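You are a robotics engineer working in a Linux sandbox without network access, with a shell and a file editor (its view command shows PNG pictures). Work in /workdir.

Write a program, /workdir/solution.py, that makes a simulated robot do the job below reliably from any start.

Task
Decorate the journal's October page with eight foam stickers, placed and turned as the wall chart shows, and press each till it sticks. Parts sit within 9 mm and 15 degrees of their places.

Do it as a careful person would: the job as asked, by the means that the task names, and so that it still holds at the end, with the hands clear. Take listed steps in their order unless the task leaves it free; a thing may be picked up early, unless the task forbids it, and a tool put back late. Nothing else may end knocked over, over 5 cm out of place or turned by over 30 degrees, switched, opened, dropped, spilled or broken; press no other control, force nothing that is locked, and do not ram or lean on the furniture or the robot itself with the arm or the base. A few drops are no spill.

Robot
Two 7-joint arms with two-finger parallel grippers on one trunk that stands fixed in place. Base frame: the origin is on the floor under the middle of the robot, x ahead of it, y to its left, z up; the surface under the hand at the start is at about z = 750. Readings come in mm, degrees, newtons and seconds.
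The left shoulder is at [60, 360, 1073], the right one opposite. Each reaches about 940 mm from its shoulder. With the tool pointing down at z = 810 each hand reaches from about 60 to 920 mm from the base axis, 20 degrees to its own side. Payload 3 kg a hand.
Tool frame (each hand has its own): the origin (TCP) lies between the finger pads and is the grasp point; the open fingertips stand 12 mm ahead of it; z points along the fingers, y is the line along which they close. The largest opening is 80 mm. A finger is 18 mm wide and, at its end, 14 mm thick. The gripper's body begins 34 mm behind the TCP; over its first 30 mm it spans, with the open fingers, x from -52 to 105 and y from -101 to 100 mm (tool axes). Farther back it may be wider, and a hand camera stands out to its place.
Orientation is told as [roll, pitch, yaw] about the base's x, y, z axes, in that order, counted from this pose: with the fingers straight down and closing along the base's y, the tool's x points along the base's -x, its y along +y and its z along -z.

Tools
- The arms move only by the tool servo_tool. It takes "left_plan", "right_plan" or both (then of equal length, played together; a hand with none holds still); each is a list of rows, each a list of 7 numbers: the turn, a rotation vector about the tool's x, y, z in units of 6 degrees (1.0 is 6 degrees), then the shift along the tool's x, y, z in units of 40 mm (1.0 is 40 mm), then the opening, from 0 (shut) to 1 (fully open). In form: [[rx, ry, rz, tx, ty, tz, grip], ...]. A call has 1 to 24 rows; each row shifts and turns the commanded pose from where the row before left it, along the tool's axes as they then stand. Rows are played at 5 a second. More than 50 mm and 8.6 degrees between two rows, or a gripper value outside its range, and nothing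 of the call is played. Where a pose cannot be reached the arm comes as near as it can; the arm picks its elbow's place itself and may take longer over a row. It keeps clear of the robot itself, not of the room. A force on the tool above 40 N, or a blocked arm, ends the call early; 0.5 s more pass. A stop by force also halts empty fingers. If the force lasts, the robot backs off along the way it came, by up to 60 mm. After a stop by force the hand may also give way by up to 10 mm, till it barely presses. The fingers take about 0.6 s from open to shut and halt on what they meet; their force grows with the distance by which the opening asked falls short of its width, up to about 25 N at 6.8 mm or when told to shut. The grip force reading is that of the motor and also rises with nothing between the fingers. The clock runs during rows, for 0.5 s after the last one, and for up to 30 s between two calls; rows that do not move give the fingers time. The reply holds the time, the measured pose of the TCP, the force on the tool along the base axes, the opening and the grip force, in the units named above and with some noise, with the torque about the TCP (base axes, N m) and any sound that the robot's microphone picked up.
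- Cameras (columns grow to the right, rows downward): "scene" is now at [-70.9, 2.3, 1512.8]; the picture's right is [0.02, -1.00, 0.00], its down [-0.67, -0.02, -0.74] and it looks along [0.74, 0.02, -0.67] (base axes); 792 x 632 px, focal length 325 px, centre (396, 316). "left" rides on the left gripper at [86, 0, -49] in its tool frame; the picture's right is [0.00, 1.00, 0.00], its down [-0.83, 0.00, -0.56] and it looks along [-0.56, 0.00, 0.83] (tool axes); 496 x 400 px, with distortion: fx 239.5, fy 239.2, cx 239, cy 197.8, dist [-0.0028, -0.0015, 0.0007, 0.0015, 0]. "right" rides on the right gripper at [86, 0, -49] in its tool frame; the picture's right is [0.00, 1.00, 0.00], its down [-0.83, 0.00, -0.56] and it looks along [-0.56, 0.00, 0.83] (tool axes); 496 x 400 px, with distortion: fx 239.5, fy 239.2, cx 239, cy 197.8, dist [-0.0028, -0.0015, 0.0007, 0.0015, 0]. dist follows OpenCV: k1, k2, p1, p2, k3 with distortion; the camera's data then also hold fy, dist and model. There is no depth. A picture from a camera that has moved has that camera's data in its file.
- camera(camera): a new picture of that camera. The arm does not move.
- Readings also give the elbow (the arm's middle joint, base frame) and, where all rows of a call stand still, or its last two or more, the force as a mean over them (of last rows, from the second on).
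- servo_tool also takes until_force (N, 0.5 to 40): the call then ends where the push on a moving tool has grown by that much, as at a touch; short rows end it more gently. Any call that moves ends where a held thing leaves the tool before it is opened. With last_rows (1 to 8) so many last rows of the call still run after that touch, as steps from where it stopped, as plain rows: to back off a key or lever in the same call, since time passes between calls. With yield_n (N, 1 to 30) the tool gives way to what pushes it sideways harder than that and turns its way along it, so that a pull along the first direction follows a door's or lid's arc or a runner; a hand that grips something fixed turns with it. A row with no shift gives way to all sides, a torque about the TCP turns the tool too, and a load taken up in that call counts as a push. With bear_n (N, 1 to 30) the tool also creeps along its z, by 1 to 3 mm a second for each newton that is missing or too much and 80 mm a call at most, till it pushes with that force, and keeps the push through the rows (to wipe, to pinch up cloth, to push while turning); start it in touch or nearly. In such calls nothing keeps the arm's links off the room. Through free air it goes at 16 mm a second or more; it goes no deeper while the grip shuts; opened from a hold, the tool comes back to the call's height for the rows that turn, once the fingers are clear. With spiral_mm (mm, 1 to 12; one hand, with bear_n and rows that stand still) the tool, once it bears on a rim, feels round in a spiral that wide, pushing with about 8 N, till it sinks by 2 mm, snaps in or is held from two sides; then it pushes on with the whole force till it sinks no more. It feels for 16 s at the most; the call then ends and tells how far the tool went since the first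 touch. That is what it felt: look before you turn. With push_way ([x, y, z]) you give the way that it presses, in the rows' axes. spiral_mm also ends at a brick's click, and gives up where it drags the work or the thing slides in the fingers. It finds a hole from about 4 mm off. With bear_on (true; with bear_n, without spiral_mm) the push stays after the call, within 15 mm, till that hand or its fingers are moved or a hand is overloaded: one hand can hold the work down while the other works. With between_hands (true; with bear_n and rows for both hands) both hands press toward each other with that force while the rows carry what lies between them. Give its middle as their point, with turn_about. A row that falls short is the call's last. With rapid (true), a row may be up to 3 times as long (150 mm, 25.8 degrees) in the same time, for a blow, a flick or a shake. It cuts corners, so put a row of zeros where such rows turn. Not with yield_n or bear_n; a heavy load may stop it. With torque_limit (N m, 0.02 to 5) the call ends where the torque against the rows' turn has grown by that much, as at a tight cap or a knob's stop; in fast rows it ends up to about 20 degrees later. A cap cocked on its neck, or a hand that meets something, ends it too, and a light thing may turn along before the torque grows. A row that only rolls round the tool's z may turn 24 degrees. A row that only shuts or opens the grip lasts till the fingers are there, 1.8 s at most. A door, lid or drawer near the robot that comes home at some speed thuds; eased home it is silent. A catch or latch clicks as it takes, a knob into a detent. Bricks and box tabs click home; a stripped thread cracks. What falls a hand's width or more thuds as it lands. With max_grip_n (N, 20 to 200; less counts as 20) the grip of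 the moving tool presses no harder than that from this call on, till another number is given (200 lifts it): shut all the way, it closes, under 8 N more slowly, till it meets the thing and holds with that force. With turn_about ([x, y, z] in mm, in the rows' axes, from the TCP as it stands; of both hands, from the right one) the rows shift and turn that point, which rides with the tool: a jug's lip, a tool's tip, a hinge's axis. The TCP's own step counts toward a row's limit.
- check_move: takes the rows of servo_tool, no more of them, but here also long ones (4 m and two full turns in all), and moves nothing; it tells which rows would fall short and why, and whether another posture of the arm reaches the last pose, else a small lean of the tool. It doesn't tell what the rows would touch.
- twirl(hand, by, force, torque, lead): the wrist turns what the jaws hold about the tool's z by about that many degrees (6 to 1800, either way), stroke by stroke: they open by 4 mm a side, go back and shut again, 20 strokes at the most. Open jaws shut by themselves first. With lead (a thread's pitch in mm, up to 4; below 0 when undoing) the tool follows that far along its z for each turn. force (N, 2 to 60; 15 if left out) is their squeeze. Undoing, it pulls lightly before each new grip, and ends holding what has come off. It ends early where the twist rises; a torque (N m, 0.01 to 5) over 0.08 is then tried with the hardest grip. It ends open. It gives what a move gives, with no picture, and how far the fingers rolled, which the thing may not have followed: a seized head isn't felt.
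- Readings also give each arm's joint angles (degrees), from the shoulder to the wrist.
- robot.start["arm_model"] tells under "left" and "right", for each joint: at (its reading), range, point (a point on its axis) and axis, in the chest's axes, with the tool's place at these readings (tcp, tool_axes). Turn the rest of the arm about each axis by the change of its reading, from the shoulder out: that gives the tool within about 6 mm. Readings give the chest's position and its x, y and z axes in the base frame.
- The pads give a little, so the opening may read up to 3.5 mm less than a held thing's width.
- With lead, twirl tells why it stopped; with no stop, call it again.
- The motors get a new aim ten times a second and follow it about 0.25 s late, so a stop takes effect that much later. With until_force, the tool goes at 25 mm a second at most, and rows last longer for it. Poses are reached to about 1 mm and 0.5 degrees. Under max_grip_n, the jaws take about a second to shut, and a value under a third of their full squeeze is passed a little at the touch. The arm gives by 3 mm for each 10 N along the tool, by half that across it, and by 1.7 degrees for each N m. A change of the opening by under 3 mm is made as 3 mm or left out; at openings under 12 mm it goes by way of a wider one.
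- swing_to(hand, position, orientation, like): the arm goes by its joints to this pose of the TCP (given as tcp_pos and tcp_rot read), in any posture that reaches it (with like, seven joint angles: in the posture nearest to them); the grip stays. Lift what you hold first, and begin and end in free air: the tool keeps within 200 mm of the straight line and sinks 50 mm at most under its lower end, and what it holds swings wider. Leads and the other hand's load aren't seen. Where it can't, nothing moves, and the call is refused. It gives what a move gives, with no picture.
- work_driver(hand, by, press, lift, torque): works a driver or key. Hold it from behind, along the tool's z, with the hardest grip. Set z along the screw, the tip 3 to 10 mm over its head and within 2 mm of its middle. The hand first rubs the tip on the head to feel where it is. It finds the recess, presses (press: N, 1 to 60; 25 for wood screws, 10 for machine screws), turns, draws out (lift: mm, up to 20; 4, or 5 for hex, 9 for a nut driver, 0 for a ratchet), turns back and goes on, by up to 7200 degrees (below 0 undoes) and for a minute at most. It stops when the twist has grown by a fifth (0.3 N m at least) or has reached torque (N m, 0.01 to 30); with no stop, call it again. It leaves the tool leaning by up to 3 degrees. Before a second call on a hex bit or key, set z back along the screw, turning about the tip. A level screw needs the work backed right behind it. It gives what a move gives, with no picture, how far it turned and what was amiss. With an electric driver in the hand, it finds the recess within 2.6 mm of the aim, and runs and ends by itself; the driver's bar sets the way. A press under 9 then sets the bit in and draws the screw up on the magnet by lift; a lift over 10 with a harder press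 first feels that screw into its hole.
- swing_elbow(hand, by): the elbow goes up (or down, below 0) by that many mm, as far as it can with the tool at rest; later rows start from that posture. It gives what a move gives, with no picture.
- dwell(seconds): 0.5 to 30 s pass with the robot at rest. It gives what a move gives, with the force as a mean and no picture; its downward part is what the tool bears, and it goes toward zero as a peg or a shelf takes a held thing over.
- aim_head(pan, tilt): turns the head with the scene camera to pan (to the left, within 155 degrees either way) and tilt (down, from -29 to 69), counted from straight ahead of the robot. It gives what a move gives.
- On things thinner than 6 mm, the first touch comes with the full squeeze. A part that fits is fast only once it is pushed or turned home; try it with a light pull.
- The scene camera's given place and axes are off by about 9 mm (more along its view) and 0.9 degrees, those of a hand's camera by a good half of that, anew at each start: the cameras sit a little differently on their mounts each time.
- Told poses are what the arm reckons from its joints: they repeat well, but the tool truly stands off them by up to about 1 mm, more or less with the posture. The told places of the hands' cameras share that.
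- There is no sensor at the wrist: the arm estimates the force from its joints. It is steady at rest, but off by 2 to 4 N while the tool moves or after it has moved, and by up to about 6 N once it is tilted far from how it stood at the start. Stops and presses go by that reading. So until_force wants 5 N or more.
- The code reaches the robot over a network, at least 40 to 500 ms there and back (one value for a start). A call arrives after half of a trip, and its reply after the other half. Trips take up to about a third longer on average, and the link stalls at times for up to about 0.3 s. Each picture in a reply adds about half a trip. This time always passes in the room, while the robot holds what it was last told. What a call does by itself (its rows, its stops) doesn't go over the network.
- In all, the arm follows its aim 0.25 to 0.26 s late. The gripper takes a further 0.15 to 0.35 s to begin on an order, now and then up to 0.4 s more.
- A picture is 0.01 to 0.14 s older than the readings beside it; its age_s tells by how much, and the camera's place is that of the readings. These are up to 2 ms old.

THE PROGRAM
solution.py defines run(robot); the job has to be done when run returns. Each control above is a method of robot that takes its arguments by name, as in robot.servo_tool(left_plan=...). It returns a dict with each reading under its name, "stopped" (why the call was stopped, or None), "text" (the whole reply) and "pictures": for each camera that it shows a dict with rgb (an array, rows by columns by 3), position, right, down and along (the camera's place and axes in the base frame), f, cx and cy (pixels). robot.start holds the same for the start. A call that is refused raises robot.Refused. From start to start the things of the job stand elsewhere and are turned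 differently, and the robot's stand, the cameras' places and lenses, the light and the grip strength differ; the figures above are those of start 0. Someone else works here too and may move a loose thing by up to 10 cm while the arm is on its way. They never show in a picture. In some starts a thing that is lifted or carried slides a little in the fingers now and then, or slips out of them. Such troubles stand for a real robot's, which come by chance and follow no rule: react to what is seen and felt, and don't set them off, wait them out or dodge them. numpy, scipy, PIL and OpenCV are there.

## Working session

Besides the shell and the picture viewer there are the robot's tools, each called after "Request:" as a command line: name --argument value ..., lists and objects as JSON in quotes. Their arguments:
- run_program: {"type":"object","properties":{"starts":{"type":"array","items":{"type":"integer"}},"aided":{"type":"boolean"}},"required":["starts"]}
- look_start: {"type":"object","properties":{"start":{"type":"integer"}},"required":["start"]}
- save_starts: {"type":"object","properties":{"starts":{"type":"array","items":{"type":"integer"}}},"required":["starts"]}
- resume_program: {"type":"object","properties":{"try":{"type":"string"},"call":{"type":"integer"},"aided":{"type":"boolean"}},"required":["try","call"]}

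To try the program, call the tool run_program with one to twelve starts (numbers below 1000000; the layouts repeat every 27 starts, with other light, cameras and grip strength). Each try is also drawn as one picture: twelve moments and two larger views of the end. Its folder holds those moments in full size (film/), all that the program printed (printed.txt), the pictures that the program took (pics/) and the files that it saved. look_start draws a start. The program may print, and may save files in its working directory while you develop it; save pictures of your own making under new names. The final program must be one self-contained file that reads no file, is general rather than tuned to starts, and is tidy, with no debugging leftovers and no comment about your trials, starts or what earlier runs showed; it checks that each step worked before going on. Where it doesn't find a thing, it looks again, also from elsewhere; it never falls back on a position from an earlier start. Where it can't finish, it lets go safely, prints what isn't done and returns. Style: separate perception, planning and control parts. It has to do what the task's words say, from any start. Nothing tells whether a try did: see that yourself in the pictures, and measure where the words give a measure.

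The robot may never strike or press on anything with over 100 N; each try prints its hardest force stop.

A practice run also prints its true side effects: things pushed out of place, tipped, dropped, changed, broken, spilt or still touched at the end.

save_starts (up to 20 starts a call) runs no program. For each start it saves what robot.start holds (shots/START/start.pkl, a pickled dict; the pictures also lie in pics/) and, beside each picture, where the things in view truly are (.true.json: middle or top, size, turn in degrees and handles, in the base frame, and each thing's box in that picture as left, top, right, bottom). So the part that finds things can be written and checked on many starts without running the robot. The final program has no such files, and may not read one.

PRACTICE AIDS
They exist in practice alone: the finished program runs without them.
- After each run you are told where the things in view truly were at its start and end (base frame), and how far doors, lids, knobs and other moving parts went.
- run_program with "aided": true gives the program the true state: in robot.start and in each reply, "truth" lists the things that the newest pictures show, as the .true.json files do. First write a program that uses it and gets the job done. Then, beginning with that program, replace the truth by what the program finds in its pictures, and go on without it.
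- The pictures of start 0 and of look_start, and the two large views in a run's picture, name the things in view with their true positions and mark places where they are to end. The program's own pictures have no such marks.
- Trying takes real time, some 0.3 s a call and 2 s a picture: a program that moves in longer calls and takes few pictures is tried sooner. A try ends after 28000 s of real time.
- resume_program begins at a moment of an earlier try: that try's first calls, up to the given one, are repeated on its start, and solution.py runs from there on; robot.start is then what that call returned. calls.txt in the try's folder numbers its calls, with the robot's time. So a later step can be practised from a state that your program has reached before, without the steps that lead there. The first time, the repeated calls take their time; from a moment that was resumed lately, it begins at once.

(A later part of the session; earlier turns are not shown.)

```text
truly, at the start (base frame, mm): foam ice cream sticker middle [851.0, -66.0, 780.0], turned -83.0 degrees; foam donut sticker middle [716.0, -27.0, 780.0], turned -83.0 degrees; foam ice lolly sticker middle [776.0, -20.0, 780.0], turned -83.0 degrees; foam macaron sticker middle [843.0, -11.0, 780.0], turned -83.0 degrees; foam cupcake sticker middle [731.0, -138.0, 780.0], turned -83.0 degrees; foam cheesecake sticker middle [783.0, -75.0, 780.0], turned -83.0 degrees; foam chocolate cake sticker middle [790.0, -131.0, 780.0], turned -83.0 degrees; foam strawberry sticker middle [723.0, -83.0, 780.0], turned -83.0 degrees; thermal printer design dial middle [629.0, -252.0, 807.0], turned to -0.0 degrees (shut -45.0, open 45.0); print key middle [627.0, -280.0, 802.0], slid to -0.0 (shut 0.0, open 2.0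); thermal printer power switch middle [625.0, -299.0, 805.0], slid to 0.0 (shut 0.0, open 10.0); thermal printer lid middle [699.0, -280.0, 805.0], turned to -0.0 degrees (shut 0.0, open 105.0); thermal printer middle [642.0, -280.0, 778.0], turned -90.0 degrees; magenta gel pen cap middle [658.0, 103.0, 885.0], turned 67.0 degrees; pink highlighter cap middle [675.0, 135.0, 866.0], turned 77.0 degrees; black fineliner cap middle [669.0, 79.0, 879.0], turned 64.0 degrees
truly, at the end (base frame, mm): foam ice cream sticker middle [851.0, -66.0, 780.0], turned -83.0 degrees; foam donut sticker middle [716.0, -27.0, 780.0], turned -83.0 degrees; foam ice lolly sticker middle [776.0, -20.0, 780.0], turned -83.0 degrees; foam macaron sticker middle [843.0, -11.0, 780.0], turned -83.0 degrees; foam cupcake sticker middle [731.0, -138.0, 780.0], turned -83.0 degrees; foam cheesecake sticker middle [783.0, -75.0, 780.0], turned -83.0 degrees; foam chocolate cake sticker middle [790.0, -131.0, 780.0], turned -83.0 degrees; foam strawberry sticker middle [723.0, -83.0, 780.0], turned -83.0 degrees; foam tart sticker middle [858.0, -122.0, 780.0], turned -83.0 degrees; sticker rack middle [787.0, -75.0, 764.0], turned -83.0 degrees; sticky notes middle [970.0, 40.0, 755.0], turned -78.0 degrees; lilac highlighter cap middle [724.0, 85.0, 866.0], turned 78.0 degrees; lilac highlighter middle [718.0, 89.0, 818.0], turned 78.0 degrees; pink brush pen middle [858.0, -293.0, 758.0], turned -8.0 degrees; mint highlighter middle [721.0, 120.0, 818.0], turned 119.0 degrees; black fineliner middle [676.0, 85.0, 824.0], turned 64.0 degrees
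truly, parts that move: thermal printer design dial turns from -45 (shut) to 45 (open) degrees: -0 at the start, -0 to -0 on the way, -0 at the end; print key slides from 0 (shut) to 2 (open) mm: -0 at the start, -0 to -0 on the way, -0 at the end; thermal printer power switch slides from 0 (shut) to 10 (open) mm: 0 at the start, 0 to 0 on the way, 0 at the end; thermal printer lid turns from 0 (shut) to 105 (open) degrees: -0 at the start, -0 to -0 on the way, -0 at the end; tracker page fold turns from 0 (shut) to 60 (open) degrees: 0 at the start, 0 to 0 on the way, 0 at the end; tracker page turns from 0 (shut) to 124 (open) degrees: -0.3 at the start, -0.3 to -0.3 on the way, -0.3 at the end; tracker page fold turns from 0 (shut) to 60 (open) degrees: -0.6 at the start, -0.6 to -0.6 on the way, -0.6 at the end; october page turns from 0 (shut) to 178 (open) degrees: -0 at the start, -0 to -0 on the way, -0 at the end

start 8: the program ran to its end; ended at 40 s after 34 calls; force stops 0; side effects: none; picture: runs/010_start8/film.png
truly, at the start (base frame, mm): foam ice cream sticker middle [813.0, -56.0, 780.0], turned -93.0 degrees; foam donut sticker middle [687.0, 6.0, 780.0], turned -93.0 degrees; foam ice lolly sticker middle [747.0, 3.0, 780.0], turned -93.0 degrees; foam macaron sticker middle [815.0, 0.0, 780.0], turned -93.0 degrees; foam cupcake sticker middle [682.0, -106.0, 780.0], turned -93.0 degrees; foam cheesecake sticker middle [745.0, -53.0, 780.0], turned -93.0 degrees; foam chocolate cake sticker middle [742.0, -109.0, 780.0], turned -93.0 degrees; foam strawberry sticker middle [685.0, -50.0, 780.0], turned -93.0 degrees; magenta gel pen cap middle [658.0, 153.0, 885.0], turned 67.0 degrees; black fineliner cap middle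 [669.0, 129.0, 879.0], turned 64.0 degrees; pink highlighter cap middle [675.0, 185.0, 866.0], turned 77.0 degrees; blue fineliner cap middle [693.0, 118.0, 879.0], turned 82.0 degrees; grey fineliner cap middle [704.0, 197.0, 879.0], turned 170.0 degrees; magenta gel pen middle [668.0, 154.0, 827.0], turned 67.0 degrees; lilac highlighter cap middle [724.0, 135.0, 866.0], turned 78.0 degrees; mint highlighter cap middle [728.0, 175.0, 866.0], turned 119.0 degrees
truly, at the end (base frame, mm): foam ice cream sticker middle [813.0, -56.0, 780.0], turned -93.0 degrees; foam donut sticker middle [687.0, 6.0, 780.0], turned -93.0 degrees; foam ice lolly sticker middle [747.0, 3.0, 780.0], turned -93.0 degrees; foam macaron sticker middle [815.0, 0.0, 780.0], turned -93.0 degrees; foam cupcake sticker middle [682.0, -106.0, 780.0], turned -93.0 degrees; foam cheesecake sticker middle [745.0, -53.0, 780.0], turned -93.0 degrees; foam chocolate cake sticker middle [742.0, -109.0, 780.0], turned -93.0 degrees; foam strawberry sticker middle [685.0, -50.0, 780.0], turned -93.0 degrees; foam tart sticker middle [810.0, -112.0, 780.0], turned -93.0 degrees; sticker rack middle [749.0, -53.0, 764.0], turned -93.0 degrees; pink brush pen middle [881.0, -184.0, 758.0], turned -2.0 degrees; orange brush pen middle [895.0, -188.0, 758.0], turned -180.0 degrees; green brush pen middle [942.0, -184.0, 758.0], turned -3.0 degrees; brush pen tray middle [934.0, -188.0, 761.0], turned -92.0 degrees; purple-ink brush pen middle [917.0, -193.0, 758.0], turned 179.0 degrees; thermal printer lid middle [699.0, -230.0, 805.0], turned to -0.0 degrees (shut 0.0, open 105.0)
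truly, parts that move: thermal printer design dial turns from -45 (shut) to 45 (open) degrees: -0 at the start, -0 to -0 on the way, -0 at the end; thermal printer power switch slides from 0 (shut) to 10 (open) mm: 0 at the start, 0 to 0 on the way, 0 at the end; print key slides from 0 (shut) to 2 (open) mm: -0 at the start, -0 to -0 on the way, -0 at the end; thermal printer lid turns from 0 (shut) to 105 (open) degrees: -0 at the start, -0 to -0 on the way, -0 at the end; tracker page fold turns from 0 (shut) to 60 (open) degrees: 0 at the start, 0 to 0 on the way, 0 at the end; tracker page turns from 0 (shut) to 124 (open) degrees: -0.3 at the start, -0.3 to -0.3 on the way, -0.3 at the end; tracker page fold turns from 0 (shut) to 60 (open) degrees: -0.6 at the start, -0.6 to -0.6 on the way, -0.6 at the end; october page turns from 0 (shut) to 178 (open) degrees: -0 at the start, -0 to -0 on the way, -0 at the end

start 9: the program ran to its end; ended at 38 s after 34 calls; force stops 0; side effects: none; picture: runs/010_start9/film.png
truly, at the start (base frame, mm): foam ice cream sticker middle [833.0, -56.0, 780.0], turned -71.0 degrees; foam donut sticker middle [694.0, -44.0, 780.0], turned -71.0 degrees; foam ice lolly sticker middle [750.0, -25.0, 780.0], turned -71.0 degrees; foam macaron sticker middle [815.0, -3.0, 780.0], turned -71.0 degrees; foam cupcake sticker middle [729.0, -150.0, 780.0], turned -71.0 degrees; foam cheesecake sticker middle [768.0, -78.0, 780.0], turned -71.0 degrees; foam chocolate cake sticker middle [786.0, -131.0, 780.0], turned -71.0 degrees; foam strawberry sticker middle [712.0, -97.0, 780.0], turned -71.0 degrees; magenta gel pen cap middle [658.0, 103.0, 885.0], turned 67.0 degrees; grey fineliner cap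 middle [704.0, 147.0, 879.0], turned 170.0 degrees; pink highlighter cap middle [675.0, 135.0, 866.0], turned 77.0 degrees; black fineliner cap middle [669.0, 79.0, 879.0], turned 64.0 degrees; blue fineliner cap middle [693.0, 68.0, 879.0], turned 82.0 degrees; mint highlighter cap middle [728.0, 125.0, 866.0], turned 119.0 degrees; lilac highlighter cap middle [724.0, 85.0, 866.0], turned 78.0 degrees; magenta gel pen middle [668.0, 104.0, 827.0], turned 67.0 degrees
truly, at the end (base frame, mm): foam ice cream sticker middle [833.0, -56.0, 780.0], turned -71.0 degrees; foam donut sticker middle [694.0, -44.0, 780.0], turned -71.0 degrees; foam ice lolly sticker middle [750.0, -25.0, 780.0], turned -71.0 degrees; foam macaron sticker middle [815.0, -3.0, 780.0], turned -71.0 degrees; foam cupcake sticker middle [729.0, -150.0, 780.0], turned -71.0 degrees; foam cheesecake sticker middle [768.0, -78.0, 780.0], turned -71.0 degrees; foam chocolate cake sticker middle [786.0, -131.0, 780.0], turned -71.0 degrees; foam strawberry sticker middle [712.0, -97.0, 780.0], turned -71.0 degrees; foam tart sticker middle [851.0, -109.0, 780.0], turned -71.0 degrees; sticker rack middle [772.0, -77.0, 764.0], turned -71.0 degrees; sticky notes middle [970.0, 40.0, 755.0], turned -78.0 degrees; lilac highlighter cap middle [724.0, 85.0, 866.0], turned 78.0 degrees; lilac highlighter middle [718.0, 90.0, 818.0], turned 78.0 degrees; blue fineliner middle [694.0, 77.0, 824.0], turned 82.0 degrees; blue fineliner cap middle [693.0, 68.0, 879.0], turned 82.0 degrees; mint highlighter middle [721.0, 120.0, 818.0], turned 119.0 degrees
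truly, parts that move: thermal printer design dial turns from -45 (shut) to 45 (open) degrees: -0 at the start, -0 to -0 on the way, -0 at the end; print key slides from 0 (shut) to 2 (open) mm: -0 at the start, -0 to -0 on the way, -0 at the end; thermal printer power switch slides from 0 (shut) to 10 (open) mm: 0 at the start, 0 to 0 on the way, 0 at the end; thermal printer lid turns from 0 (shut) to 105 (open) degrees: -0 at the start, -0 to -0 on the way, -0 at the end; tracker page fold turns from 0 (shut) to 60 (open) degrees: 0 at the start, 0 to 0 on the way, 0 at the end; tracker page turns from 0 (shut) to 124 (open) degrees: -0.3 at the start, -0.3 to -0.3 on the way, -0.3 at the end; tracker page fold turns from 0 (shut) to 60 (open) degrees: -0.6 at the start, -0.6 to -0.6 on the way, -0.6 at the end; october page turns from 0 (shut) to 178 (open) degrees: -0 at the start, -0 to -0 on the way, -0 at the end

start 10: the program ran to its end; ended at 49 s after 34 calls; force stops 0; side effects: none; picture: runs/010_start10/film.png
truly, at the start (base frame, mm): foam ice cream sticker middle [828.0, 9.0, 780.0], turned -96.0 degrees; foam donut sticker middle [706.0, 78.0, 780.0], turned -96.0 degrees; foam ice lolly sticker middle [766.0, 72.0, 780.0], turned -96.0 degrees; foam macaron sticker middle [834.0, 65.0, 780.0], turned -96.0 degrees; foam cupcake sticker middle [695.0, -33.0, 780.0], turned -96.0 degrees; foam cheesecake sticker middle [760.0, 16.0, 780.0], turned -96.0 degrees; foam chocolate cake sticker middle [754.0, -39.0, 780.0], turned -96.0 degrees; foam strawberry sticker middle [701.0, 23.0, 780.0], turned -96.0 degrees; magenta gel pen cap middle [658.0, 203.0, 885.0], turned 67.0 degrees; black fineliner cap middle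 [669.0, 179.0, 879.0], turned 64.0 degrees; pink highlighter cap middle [675.0, 235.0, 866.0], turned 77.0 degrees; blue fineliner cap middle [693.0, 168.0, 879.0], turned 82.0 degrees; thermal printer design dial middle [629.0, -152.0, 807.0], turned to -0.0 degrees (shut -45.0, open 45.0); grey fineliner cap middle [704.0, 247.0, 879.0], turned 170.0 degrees; print key middle [627.0, -180.0, 802.0], slid to -0.0 (shut 0.0, open 2.0); thermal printer power switch middle [625.0, -199.0, 805.0], slid to 0.0 (shut 0.0, open 10.0)
truly, at the end (base frame, mm): foam ice cream sticker middle [828.0, 9.0, 780.0], turned -96.0 degrees; foam donut sticker middle [706.0, 78.0, 780.0], turned -96.0 degrees; foam ice lolly sticker middle [766.0, 72.0, 780.0], turned -96.0 degrees; foam macaron sticker middle [834.0, 65.0, 780.0], turned -96.0 degrees; foam cupcake sticker middle [695.0, -33.0, 780.0], turned -96.0 degrees; foam cheesecake sticker middle [760.0, 16.0, 780.0], turned -96.0 degrees; foam chocolate cake sticker middle [754.0, -39.0, 780.0], turned -96.0 degrees; foam strawberry sticker middle [701.0, 23.0, 780.0], turned -96.0 degrees; foam tart sticker middle [822.0, -46.0, 780.0], turned -96.0 degrees; sticker rack middle [764.0, 16.0, 764.0], turned -96.0 degrees; pink brush pen middle [824.0, -198.0, 758.0], turned -11.0 degrees; sticky notes middle [970.0, 140.0, 755.0], turned -78.0 degrees; lilac highlighter cap middle [724.0, 185.0, 866.0], turned 78.0 degrees; lilac highlighter middle [718.0, 189.0, 818.0], turned 78.0 degrees; orange brush pen middle [838.0, -205.0, 758.0], turned 172.0 degrees; blue fineliner middle [694.0, 177.0, 824.0], turned 82.0 degrees
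truly, parts that move: thermal printer design dial turns from -45 (shut) to 45 (open) degrees: -0 at the start, -0 to -0 on the way, -0 at the end; print key slides from 0 (shut) to 2 (open) mm: -0 at the start, -0 to -0 on the way, -0 at the end; thermal printer power switch slides from 0 (shut) to 10 (open) mm: 0 at the start, 0 to 0 on the way, 0 at the end; thermal printer lid turns from 0 (shut) to 105 (open) degrees: -0 at the start, -0 to -0 on the way, -0 at the end; tracker page fold turns from 0 (shut) to 60 (open) degrees: 0 at the start, 0 to 0 on the way, 0 at the end; tracker page turns from 0 (shut) to 124 (open) degrees: -0.3 at the start, -0.3 to -0.3 on the way, -0.3 at the end; tracker page fold turns from 0 (shut) to 60 (open) degrees: -0.6 at the start, -0.6 to -0.6 on the way, -0.6 at the end; october page turns from 0 (shut) to 178 (open) degrees: -0 at the start, -0 to -0 on the way, -0 at the end

start 14: the program ran to its end; ended at 40 s after 34 calls; force stops 0; side effects: none; picture: runs/010_start14/film.png
truly, at the start (base frame, mm): foam ice cream sticker middle [851.0, 14.0, 780.0], turned -89.0 degrees; foam donut sticker middle [721.0, 67.0, 780.0], turned -89.0 degrees; foam ice lolly sticker middle [781.0, 68.0, 780.0], turned -89.0 degrees; foam macaron sticker middle [849.0, 70.0, 780.0], turned -89.0 degrees; foam cupcake sticker middle [724.0, -45.0, 780.0], turned -89.0 degrees; foam cheesecake sticker middle [783.0, 12.0, 780.0], turned -89.0 degrees; foam chocolate cake sticker middle [784.0, -44.0, 780.0], turned -89.0 degrees; foam strawberry sticker middle [723.0, 11.0, 780.0], turned -89.0 degrees; magenta gel pen cap middle [658.0, 203.0, 885.0], turned 67.0 degrees; pink highlighter cap middle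 [675.0, 235.0, 866.0], turned 77.0 degrees; black fineliner cap middle [669.0, 179.0, 879.0], turned 64.0 degrees; grey fineliner cap middle [704.0, 247.0, 879.0], turned 170.0 degrees; blue fineliner cap middle [693.0, 168.0, 879.0], turned 82.0 degrees; thermal printer design dial middle [629.0, -152.0, 807.0], turned to -0.0 degrees (shut -45.0, open 45.0); magenta gel pen middle [668.0, 204.0, 827.0], turned 67.0 degrees; print key middle [627.0, -180.0, 802.0], slid to -0.0 (shut 0.0, open 2.0)
truly, at the end (base frame, mm): foam ice cream sticker middle [851.0, 14.0, 780.0], turned -89.0 degrees; foam donut sticker middle [721.0, 67.0, 780.0], turned -89.0 degrees; foam ice lolly sticker middle [781.0, 68.0, 780.0], turned -89.0 degrees; foam macaron sticker middle [849.0, 70.0, 780.0], turned -89.0 degrees; foam cupcake sticker middle [724.0, -45.0, 780.0], turned -89.0 degrees; foam cheesecake sticker middle [783.0, 12.0, 780.0], turned -89.0 degrees; foam chocolate cake sticker middle [784.0, -44.0, 780.0], turned -89.0 degrees; foam strawberry sticker middle [723.0, 11.0, 780.0], turned -89.0 degrees; foam tart sticker middle [852.0, -42.0, 780.0], turned -89.0 degrees; sticker rack middle [787.0, 12.0, 764.0], turned -89.0 degrees; sticky notes middle [970.0, 140.0, 755.0], turned -78.0 degrees; lilac highlighter cap middle [724.0, 185.0, 866.0], turned 78.0 degrees; blue fineliner middle [694.0, 177.0, 824.0], turned 82.0 degrees; blue fineliner cap middle [693.0, 168.0, 879.0], turned 82.0 degrees; thermal printer lid middle [699.0, -180.0, 805.0], turned to -0.0 degrees (shut 0.0, open 105.0); striped planet sticker middle [521.0, 429.0, 766.0], turned -90.0 degrees
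truly, parts that move: thermal printer design dial turns from -45 (shut) to 45 (open) degrees: -0 at the start, -0 to -0 on the way, -0 at the end; print key slides from 0 (shut) to 2 (open) mm: -0 at the start, -0 to -0 on the way, -0 at the end; thermal printer power switch slides from 0 (shut) to 10 (open) mm: 0 at the start, 0 to 0 on the way, 0 at the end; thermal printer lid turns from 0 (shut) to 105 (open) degrees: -0 at the start, -0 to -0 on the way, -0 at the end; tracker page fold turns from 0 (shut) to 60 (open) degrees: 0 at the start, 0 to 0 on the way, 0 at the end; tracker page turns from 0 (shut) to 124 (open) degrees: -0.3 at the start, -0.3 to -0.3 on the way, -0.3 at the end; tracker page fold turns from 0 (shut) to 60 (open) degrees: -0.6 at the start, -0.6 to -0.6 on the way, -0.6 at the end; october page turns from 0 (shut) to 178 (open) degrees: -0 at the start, -0 to -0 on the way, -0 at the end

start 19: the program ran to its end; ended at 36 s after 34 calls; force stops 0; side effects: none; picture: runs/010_start19/film.png
truly, at the start (base frame, mm): foam ice cream sticker middle [835.0, -146.0, 780.0], turned -105.0 degrees; foam donut sticker middle [725.0, -59.0, 780.0], turned -105.0 degrees; foam ice lolly sticker middle [783.0, -74.0, 780.0], turned -105.0 degrees; foam macaron sticker middle [849.0, -92.0, 780.0], turned -105.0 degrees; foam cupcake sticker middle [696.0, -167.0, 780.0], turned -105.0 degrees; foam cheesecake sticker middle [769.0, -128.0, 780.0], turned -105.0 degrees; foam chocolate cake sticker middle [754.0, -182.0, 780.0], turned -105.0 degrees; foam strawberry sticker middle [711.0, -113.0, 780.0], turned -105.0 degrees; grey fineliner cap middle [704.0, 97.0, 879.0], turned 170.0 degrees; pink highlighter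 cap middle [675.0, 85.0, 866.0], turned 77.0 degrees; magenta gel pen cap middle [658.0, 53.0, 885.0], turned 67.0 degrees; tracker page fold middle [606.0, 267.0, 764.0], turned to 0.0 degrees (shut 0.0, open 60.0); tracker page fold middle [606.0, 291.0, 766.0], turned to -0.6 degrees (shut 0.0, open 60.0); tracker page middle [606.0, 255.0, 761.0], turned to -0.3 degrees (shut 0.0, open 124.0); mint highlighter cap middle [728.0, 75.0, 866.0], turned 119.0 degrees; tracker page fold middle [606.0, 331.0, 763.0], turned to 0.8 degrees (shut 0.0, open 60.0)
truly, at the end (base frame, mm): foam ice cream sticker middle [835.0, -146.0, 780.0], turned -105.0 degrees; foam donut sticker middle [725.0, -59.0, 780.0], turned -105.0 degrees; foam ice lolly sticker middle [783.0, -74.0, 780.0], turned -105.0 degrees; foam macaron sticker middle [849.0, -92.0, 780.0], turned -105.0 degrees; foam cupcake sticker middle [696.0, -167.0, 780.0], turned -105.0 degrees; foam cheesecake sticker middle [769.0, -128.0, 780.0], turned -105.0 degrees; foam chocolate cake sticker middle [754.0, -182.0, 780.0], turned -105.0 degrees; foam strawberry sticker middle [711.0, -113.0, 780.0], turned -105.0 degrees; foam tart sticker middle [820.0, -200.0, 780.0], turned -105.0 degrees; sticker rack middle [773.0, -129.0, 764.0], turned -105.0 degrees; sticky notes middle [970.0, -10.0, 755.0], turned -78.0 degrees; lilac highlighter cap middle [724.0, 35.0, 866.0], turned 78.0 degrees; lilac highlighter middle [718.0, 39.0, 818.0], turned 78.0 degrees; pink brush pen middle [828.0, -368.0, 758.0], turned -9.0 degrees; blue fineliner middle [694.0, 27.0, 824.0], turned 82.0 degrees; blue fineliner cap middle [693.0, 18.0, 879.0], turned 82.0 degrees
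truly, parts that move: tracker page fold turns from 0 (shut) to 60 (open) degrees: 0 at the start, 0 to 0 on the way, 0 at the end; tracker page fold turns from 0 (shut) to 60 (open) degrees: -0.6 at the start, -0.6 to -0.6 on the way, -0.6 at the end; tracker page turns from 0 (shut) to 124 (open) degrees: -0.3 at the start, -0.3 to -0.3 on the way, -0.3 at the end; tracker page fold turns from 0 (shut) to 60 (open) degrees: 0.8 at the start, 0.8 to 0.8 on the way, 0.8 at the end; thermal printer design dial turns from -45 (shut) to 45 (open) degrees: -0 at the start, -0 to -0 on the way, -0 at the end; print key slides from 0 (shut) to 2 (open) mm: -0 at the start, -0 to -0 on the way, -0 at the end; thermal printer power switch slides from 0 (shut) to 10 (open) mm: 0 at the start, 0 to 0 on the way, 0 at the end; october page turns from 0 (shut) to 178 (open) degrees: -0 at the start, -0 to -0 on the way, -0 at the end

start 21: the program ran to its end; ended at 37 s after 34 calls; force stops 0; side effects: none; picture: runs/010_start21/film.png
truly, at the start (base frame, mm): foam ice cream sticker middle [823.0, -8.0, 780.0], turned -87.0 degrees; foam donut sticker middle [691.0, 41.0, 780.0], turned -87.0 degrees; foam ice lolly sticker middle [751.0, 45.0, 780.0], turned -87.0 degrees; foam macaron sticker middle [819.0, 48.0, 780.0], turned -87.0 degrees; foam cupcake sticker middle [697.0, -71.0, 780.0], turned -87.0 degrees; foam cheesecake sticker middle [754.0, -11.0, 780.0], turned -87.0 degrees; foam chocolate cake sticker middle [757.0, -67.0, 780.0], turned -87.0 degrees; foam strawberry sticker middle [694.0, -15.0, 780.0], turned -87.0 degrees; thermal printer design dial middle [629.0, -202.0, 807.0], turned to -0.0 degrees (shut -45.0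, open 45.0); print key middle [627.0, -230.0, 802.0], slid to -0.0 (shut 0.0, open 2.0); thermal printer power switch middle [625.0, -249.0, 805.0], slid to 0.0 (shut 0.0, open 10.0); magenta gel pen cap middle [658.0, 153.0, 885.0], turned 67.0 degrees; pink highlighter cap middle [675.0, 185.0, 866.0], turned 77.0 degrees; grey fineliner cap middle [704.0, 197.0, 879.0], turned 170.0 degrees; thermal printer lid middle [699.0, -230.0, 805.0], turned to -0.0 degrees (shut 0.0, open 105.0); black fineliner cap middle [669.0, 129.0, 879.0], turned 64.0 degrees
truly, at the end (base frame, mm): foam ice cream sticker middle [823.0, -8.0, 780.0], turned -87.0 degrees; foam donut sticker middle [691.0, 41.0, 780.0], turned -87.0 degrees; foam ice lolly sticker middle [751.0, 45.0, 780.0], turned -87.0 degrees; foam macaron sticker middle [819.0, 48.0, 780.0], turned -87.0 degrees; foam cupcake sticker middle [697.0, -71.0, 780.0], turned -87.0 degrees; foam cheesecake sticker middle [754.0, -11.0, 780.0], turned -87.0 degrees; foam chocolate cake sticker middle [757.0, -67.0, 780.0], turned -87.0 degrees; foam strawberry sticker middle [694.0, -15.0, 780.0], turned -87.0 degrees; foam tart sticker middle [825.0, -63.0, 780.0], turned -87.0 degrees; sticker rack middle [758.0, -11.0, 764.0], turned -87.0 degrees; lilac highlighter cap middle [724.0, 135.0, 866.0], turned 78.0 degrees; lilac highlighter middle [718.0, 139.0, 818.0], turned 78.0 degrees; blue fineliner middle [694.0, 127.0, 824.0], turned 82.0 degrees; blue fineliner cap middle [693.0, 118.0, 879.0], turned 82.0 degrees; sticky notes middle [970.0, 90.0, 755.0], turned -78.0 degrees; pink brush pen middle [897.0, -191.0, 758.0], turned 1.0 degrees
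truly, parts that move: thermal printer design dial turns from -45 (shut) to 45 (open) degrees: -0 at the start, -0 to -0 on the way, -0 at the end; print key slides from 0 (shut) to 2 (open) mm: -0 at the start, -0 to -0 on the way, -0 at the end; thermal printer power switch slides from 0 (shut) to 10 (open) mm: 0 at the start, 0 to 0 on the way, 0 at the end; thermal printer lid turns from 0 (shut) to 105 (open) degrees: -0 at the start, -0 to -0 on the way, -0 at the end; tracker page fold turns from 0 (shut) to 60 (open) degrees: 0 at the start, 0 to 0 on the way, 0 at the end; tracker page turns from 0 (shut) to 124 (open) degrees: -0.3 at the start, -0.3 to -0.3 on the way, -0.3 at the end; tracker page fold turns from 0 (shut) to 60 (open) degrees: -0.6 at the start, -0.6 to -0.6 on the way, -0.6 at the end; october page turns from 0 (shut) to 178 (open) degrees: -0 at the start, -0 to -0 on the way, -0 at the end

start 24: the program ran to its end; ended at 49 s after 34 calls; force stops 0; side effects: none; picture: runs/010_start24/film.png
truly, at the start (base frame, mm): foam ice cream sticker middle [880.0, -180.0, 780.0], turned -88.0 degrees; foam donut sticker middle [749.0, -130.0, 780.0], turned -88.0 degrees; foam ice lolly sticker middle [809.0, -127.0, 780.0], turned -88.0 degrees; foam macaron sticker middle [877.0, -124.0, 780.0], turned -88.0 degrees; foam cupcake sticker middle [754.0, -241.0, 780.0], turned -88.0 degrees; foam cheesecake sticker middle [811.0, -183.0, 780.0], turned -88.0 degrees; foam chocolate cake sticker middle [814.0, -239.0, 780.0], turned -88.0 degrees; foam strawberry sticker middle [751.0, -186.0, 780.0], turned -88.0 degrees; thermal printer design dial middle [679.0, -352.0, 807.0], turned to -0.0 degrees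 (shut -45.0, open 45.0); thermal printer power switch middle [675.0, -399.0, 805.0], slid to 0.0 (shut 0.0, open 10.0); print key middle [677.0, -380.0, 802.0], slid to -0.0 (shut 0.0, open 2.0); grey fineliner cap middle [754.0, 47.0, 879.0], turned 170.0 degrees; magenta gel pen cap middle [708.0, 3.0, 885.0], turned 67.0 degrees; pink highlighter cap middle [725.0, 35.0, 866.0], turned 77.0 degrees; thermal printer lid middle [749.0, -380.0, 805.0], turned to -0.0 degrees (shut 0.0, open 105.0); thermal printer middle [692.0, -380.0, 778.0], turned -90.0 degrees
truly, at the end (base frame, mm): foam ice cream sticker middle [880.0, -180.0, 780.0], turned -88.0 degrees; foam donut sticker middle [749.0, -130.0, 780.0], turned -88.0 degrees; foam ice lolly sticker middle [809.0, -127.0, 780.0], turned -88.0 degrees; foam macaron sticker middle [877.0, -124.0, 780.0], turned -88.0 degrees; foam cupcake sticker middle [754.0, -241.0, 780.0], turned -88.0 degrees; foam cheesecake sticker middle [811.0, -183.0, 780.0], turned -88.0 degrees; foam chocolate cake sticker middle [814.0, -239.0, 780.0], turned -88.0 degrees; foam strawberry sticker middle [751.0, -186.0, 780.0], turned -88.0 degrees; foam tart sticker middle [882.0, -236.0, 780.0], turned -88.0 degrees; sticker rack middle [815.0, -183.0, 764.0], turned -88.0 degrees; sticky notes middle [1020.0, -60.0, 755.0], turned -78.0 degrees; lilac highlighter cap middle [774.0, -15.0, 866.0], turned 78.0 degrees; lilac highlighter middle [768.0, -11.0, 818.0], turned 78.0 degrees; black fineliner middle [726.0, -15.0, 824.0], turned 64.0 degrees; mint highlighter middle [771.0, 20.0, 818.0], turned 119.0 degrees; log pen pot middle [748.0, -2.0, 782.0], turned -90.0 degrees
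truly, parts that move: thermal printer design dial turns from -45 (shut) to 45 (open) degrees: -0 at the start, -0 to -0 on the way, -0 at the end; thermal printer power switch slides from 0 (shut) to 10 (open) mm: 0 at the start, 0 to 0 on the way, 0 at the end; print key slides from 0 (shut) to 2 (open) mm: -0 at the start, -0 to -0 on the way, -0 at the end; thermal printer lid turns from 0 (shut) to 105 (open) degrees: -0 at the start, -0 to -0 on the way, -0 at the end; tracker page fold turns from 0 (shut) to 60 (open) degrees: -0.6 at the start, -0.6 to 0 on the way, 0 at the end; tracker page fold turns from 0 (shut) to 60 (open) degrees: 0 at the start, 0 to 0 on the way, 0 at the end; tracker page turns from 0 (shut) to 124 (open) degrees: -0.3 at the start, -0.3 to -0.3 on the way, -0.3 at the end; tracker page fold turns from 0 (shut) to 60 (open) degrees: -0.6 at the start, -0.6 to -0.6 on the way, -0.6 at the end

start 28: the program ran to its end; ended at 37 s after 34 calls; force stops 0; side effects: none; picture: runs/010_start28/film.png
truly, at the start (base frame, mm): foam ice cream sticker middle [853.0, -79.0, 780.0], turned -92.0 degrees; foam donut sticker middle [727.0, -18.0, 780.0], turned -92.0 degrees; foam ice lolly sticker middle [787.0, -20.0, 780.0], turned -92.0 degrees; foam macaron sticker middle [855.0, -23.0, 780.0], turned -92.0 degrees; foam cupcake sticker middle [722.0, -130.0, 780.0], turned -92.0 degrees; foam cheesecake sticker middle [785.0, -76.0, 780.0], turned -92.0 degrees; foam chocolate cake sticker middle [782.0, -132.0, 780.0], turned -92.0 degrees; foam strawberry sticker middle [725.0, -74.0, 780.0], turned -92.0 degrees; magenta gel pen cap middle [658.0, 103.0, 885.0], turned 67.0 degrees; thermal printer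 power switch middle [625.0, -299.0, 805.0], slid to 0.0 (shut 0.0, open 10.0); thermal printer design dial middle [629.0, -252.0, 807.0], turned to -0.0 degrees (shut -45.0, open 45.0); print key middle [627.0, -280.0, 802.0], slid to -0.0 (shut 0.0, open 2.0); pink highlighter cap middle [675.0, 135.0, 866.0], turned 77.0 degrees; black fineliner cap middle [669.0, 79.0, 879.0], turned 64.0 degrees; grey fineliner cap middle [704.0, 147.0, 879.0], turned 170.0 degrees; thermal printer lid middle [699.0, -280.0, 805.0], turned to -0.0 degrees (shut 0.0, open 105.0)
truly, at the end (base frame, mm): foam ice cream sticker middle [853.0, -79.0, 780.0], turned -92.0 degrees; foam donut sticker middle [727.0, -18.0, 780.0], turned -92.0 degrees; foam ice lolly sticker middle [787.0, -20.0, 780.0], turned -92.0 degrees; foam macaron sticker middle [855.0, -23.0, 780.0], turned -92.0 degrees; foam cupcake sticker middle [722.0, -130.0, 780.0], turned -92.0 degrees; foam cheesecake sticker middle [785.0, -76.0, 780.0], turned -92.0 degrees; foam chocolate cake sticker middle [782.0, -132.0, 780.0], turned -92.0 degrees; foam strawberry sticker middle [725.0, -74.0, 780.0], turned -92.0 degrees; foam tart sticker middle [850.0, -134.0, 780.0], turned -92.0 degrees; sticker rack middle [789.0, -76.0, 764.0], turned -92.0 degrees; sticky notes middle [970.0, 40.0, 755.0], turned -78.0 degrees; lilac highlighter cap middle [724.0, 85.0, 866.0], turned 78.0 degrees; lilac highlighter middle [718.0, 89.0, 818.0], turned 78.0 degrees; pink brush pen middle [853.0, -295.0, 758.0], turned 5.0 degrees; green brush pen middle [914.0, -288.0, 758.0], turned 4.0 degrees; orange brush pen middle [868.0, -298.0, 758.0], turned -173.0 degrees
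truly, parts that move: thermal printer power switch slides from 0 (shut) to 10 (open) mm: 0 at the start, 0 to 0 on the way, 0 at the end; thermal printer design dial turns from -45 (shut) to 45 (open) degrees: -0 at the start, -0 to -0 on the way, -0 at the end; print key slides from 0 (shut) to 2 (open) mm: -0 at the start, -0 to -0 on the way, -0 at the end; thermal printer lid turns from 0 (shut) to 105 (open) degrees: -0 at the start, -0 to -0 on the way, -0 at the end; tracker page fold turns from 0 (shut) to 60 (open) degrees: 0 at the start, 0 to 0 on the way, 0 at the end; tracker page turns from 0 (shut) to 124 (open) degrees: -0.3 at the start, -0.3 to -0.3 on the way, -0.3 at the end; tracker page fold turns from 0 (shut) to 60 (open) degrees: -0.6 at the start, -0.6 to -0.6 on the way, -0.6 at the end; october page turns from 0 (shut) to 178 (open) degrees: -0 at the start, -0 to -0 on the way, -0 at the end
```

```bash
cd /workdir; ls; ls dev view runs; cat dev/base.py; cat dev/geo.py; cat dev/mont.py; cat dev/e6.py
```

```text
dev
pics
runs
shots
solution.py
start0
view
dev:
base.py
crop.py
e1.py
e2.py
e3.py
e4.py
e5.py
e6.py
geo.py
mont.py

runs:
003_start3
004_start0
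005_start0
006_start0
007_start0
008_start0
009_start0
010_start0
010_start10
010_start14
010_start19
010_start2
010_start21
010_start24
010_start28
010_start3
010_start6
010_start8
010_start9

view:
a.png
b.png
c.png
s0.png
scenes0.png
scenes1.png
scenes2.png
import numpy as np, time, pickle
from scipy.spatial.transform import Rotation as Rot
R0 = np.diag([-1.0, 1.0, -1.0])
def rpy(r, p, y):
    return Rot.from_euler('xyz', [r, p, y], degrees=True).as_matrix() @ R0
def to_rpy(R):
    return Rot.from_matrix(R @ R0).as_euler('xyz', degrees=True)
class X:
    def __init__(s, robot):
        s.r = robot; s.last = robot.start
        s.grip = {h: min(1.0, robot.start[h + '_grip_width'] / 80) for h in ('left', 'right')}
        s.cmd = {h: s.pose(h) for h in ('left', 'right')}
        s.truth = {}
        s.note(robot.start)
    def note(s, r):
        for t in r.get('truth') or []: s.truth[t['name']] = t
    def pose(s, h):
        return np.array(s.last[h + '_tcp_pos']), rpy(*s.last[h + '_tcp_rot'])
    def rows(s, h, p1, R1, grip=None, step=40, astep=7.5):
        p0, Ra = s.cmd[h]
        w = Rot.from_matrix(Ra.T @ R1).as_rotvec()
        n = max(1, int(np.ceil(max(np.linalg.norm(np.array(p1) - p0) / step, np.degrees(np.linalg.norm(w)) / astep))))
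        g = s.grip[h] if grip is None else grip
        out = []; R = Ra
        for i in range(n):
            t = R.T @ ((np.array(p1) - p0) / n)
            out.append([*(np.degrees(w) / n / 6), *(t / 40), g])
            R = R @ Rot.from_rotvec(w / n).as_matrix()
        return [[float(v) for v in r] for r in out]
    def move(s, h, p1, R1=None, grip=None, step=40, astep=7.5, hold=0, **kw):
        R1 = s.cmd[h][1] if R1 is None else R1
        rows = s.rows(h, p1, R1, grip, step, astep)
        if grip is not None: s.grip[h] = grip
        rows += [[0.] * 6 + [s.grip[h]]] * hold
        s.cmd[h] = (np.array(p1, float), R1)
        for i in range(0, len(rows), 24):
            s.last = s.r.servo_tool(**{h + '_plan': rows[i:i + 24]}, **kw); s.note(s.last)
            s.show(h, p1, to_rpy(R1), str(kw))
            if s.last['stopped']:
                s.cmd[h] = s.pose(h); break
        return s.last
    def rel(s, h, d, **kw): return s.move(h, s.cmd[h][0] + d, **kw)
    def show(s, h, *a):
        L = s.last
        if s.quiet: return
        extra = {k: v for k, v in L.items() if k not in s.r.start and not any(w in k for w in ('joints allow', 'mean force', 'stop'))}
        print(h[0], np.round(a[0], 1) if not isinstance(a[0], str) else a[0], '->', L['t'], L[h + '_tcp_pos'], 'F', L.get(h + '_mean force', L[h + '_wrist_force']), 'w', L[h + '_grip_width'], L[h + '_grasp_force'], (L['stopped'] or '')[:70], extra or '')
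    quiet = False
    def snap(s, c, name, *watch):
        r = s.r.camera(camera=c); s.note(r)
        p = dict(r['pictures'][c]); p['truth'] = r.get('truth'); p['last'] = {k: v for k, v in s.last.items() if k != 'pictures'}
        pickle.dump(p, open(name + '.pkl', 'wb'))
        for w in watch: print('   ', name, [[v for k, v in t.items() if k not in ('box', 'size', 'name')] for t in r.get('truth') or [] if w in t['name'] and 'foam' in t['name']])
        return p
    def st(s, n): return s.truth['foam ' + n + ' sticker']
import numpy as np, cv2, pickle
def load(f): return pickle.load(open(f,'rb'))
def proj(p, P):
    P=np.asarray(P,float); d=P-p['position']
    z=d@p['along']; x=d@p['right']/z; y=d@p['down']/z
    if 'dist' in p:
        k1,k2,p1,p2,k3=p['dist']; r=x*x+y*y; g=1+k1*r+k2*r*r+k3*r**3
        x,y=x*g+2*p1*x*y+p2*(r+2*x*x), y*g+p1*(r+2*y*y)+2*p2*x*y
    return np.stack([p['cx']+p['f']*x, p['cy']+p.get('fy',p['f'])*y],-1)
def ray(p,uv):
    uv=np.asarray(uv,float).reshape(-1,1,2)
    K=np.array([[p['f'],0,p['cx']],[0,p.get('fy',p['f']),p['cy']],[0,0,1]])
    n=cv2.undistortPoints(uv,K,np.array(p.get('dist',np.zeros(5)),float)).reshape(-1,2)
    return n[:,:1]*p['right']+n[:,1:]*p['down']+p['along']
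def ortho(p,o,u,v,w,h,s):
    a,b=np.meshgrid(np.arange(int(w*s))/s,np.arange(int(h*s))/s)
    P=np.array(o)+a[...,None]*np.array(u)+b[...,None]*np.array(v)
    m=proj(p,P).astype(np.float32)
    return cv2.remap(p['rgb'],m[...,0],m[...,1],cv2.INTER_CUBIC)[...,::-1].copy()
import sys, pickle, cv2, numpy as np
def load(p):
    if p.endswith('.pkl'): return cv2.cvtColor(pickle.load(open(p,'rb'))['rgb'], cv2.COLOR_RGB2BGR)
    return cv2.imread(p)
out, cols, sc = sys.argv[1], int(sys.argv[2]), float(sys.argv[3])
ims=[]
for p in sys.argv[4:]:
    im=load(p)
    if im.shape[:2]==(400,496): im=im[::-1,::-1]
    im=cv2.resize(im,None,fx=sc,fy=sc,interpolation=cv2.INTER_CUBIC if sc>=1 else cv2.INTER_AREA)
    cv2.putText(im,p.split('/')[-1],(4,14),0,0.45,(0,255,255),1)
    ims.append(im)
H=max(i.shape[0] for i in ims); W=max(i.shape[1] for i in ims)
rows=(len(ims)+cols-1)//cols
g=np.zeros((rows*H,cols*W,3),np.uint8)
for k,i in enumerate(ims): g[k//cols*H:k//cols*H+i.shape[0],k%cols*W:k%cols*W+i.shape[1]]=i
cv2.imwrite(out,g)
def run(robot):
    x = X(robot); x.quiet = True
    c = np.array(x.st('cheesecake')['centre']); yaw = x.st('cheesecake')['yaw'] + 90
    caps = [t for n, t in x.truth.items() if n == 'pink highlighter cap'][0]['centre']
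    dx, dy = caps[0] - 675, caps[1] - 135
    x.move('right', [520, -200, 1050], rpy(0, 0, 0), hold=1)
    x.move('left', [500, 250, 1050], rpy(0, 10, 0), hold=1)
    x.snap('left', 'surveyL'); x.snap('right', 'surveyR'); x.snap('scene', 'scene')
    x.move('left', [700, 250, 1080], rpy(0, -50, 0), hold=1); x.snap('left', 'chartA')
    x.move('left', [780, 130, 1080], rpy(0, -50, 0), hold=1); x.snap('left', 'chartB')
    x.move('left', [900 + dx, 255 + dy, 1105], rpy(0, -56, 0), hold=1); x.snap('left', 'chartC')
    x.rel('left', [0, 0, 0], grip=0, hold=1); x.snap('left', 'shutL')
    x.move('left', [700, 250 + dy, 1080], rpy(0, -30, 0), grip=1)
    x.move('left', [600 + dx, 270 + dy, 960], rpy(0, 0, 0))
    x.move('left', [580 + dx, 260 + dy, 850], rpy(0, 0, 0), hold=1); x.snap('left', 'pageL')
    x.move('left', [580, 260 + dy, 1000]); x.move('left', [480, 400, 1000])
    h = 'right'
    x.move(h, [c[0] - 10, c[1] - 20, 950], rpy(0, 5, 0), hold=1); x.snap(h, 'rackA')
    x.move(h, [c[0] - 10, c[1] - 40, 880], rpy(0, 0, 0), hold=1); x.snap(h, 'rackB')
    t = np.array(x.st('chocolate cake')['centre'])
    x.move(h, [t[0], t[1], 815], rpy(0, 0, yaw), grip=0.5, hold=1); x.snap(h, 'hoverA')
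    x.move(h, [t[0] - 40, t[1], 950], rpy(0, 0, yaw))
    x.move(h, [t[0] - 40, t[1], 950], rpy(0, 0, 90))
    t = np.array(x.st('ice cream')['centre'])
    x.move(h, [t[0] - 10, t[1], 950], rpy(0, 22, 180 + yaw))
    x.move(h, [t[0] - 5, t[1], 880], hold=1); x.snap(h, 'rackC')
    x.move(h, [t[0] - 5, t[1], 815], grip=0.62, hold=1); x.snap(h, 'hoverB')
    x.rel(h, [0, 0, 0], grip=0, hold=1); x.snap(h, 'shutR')
```

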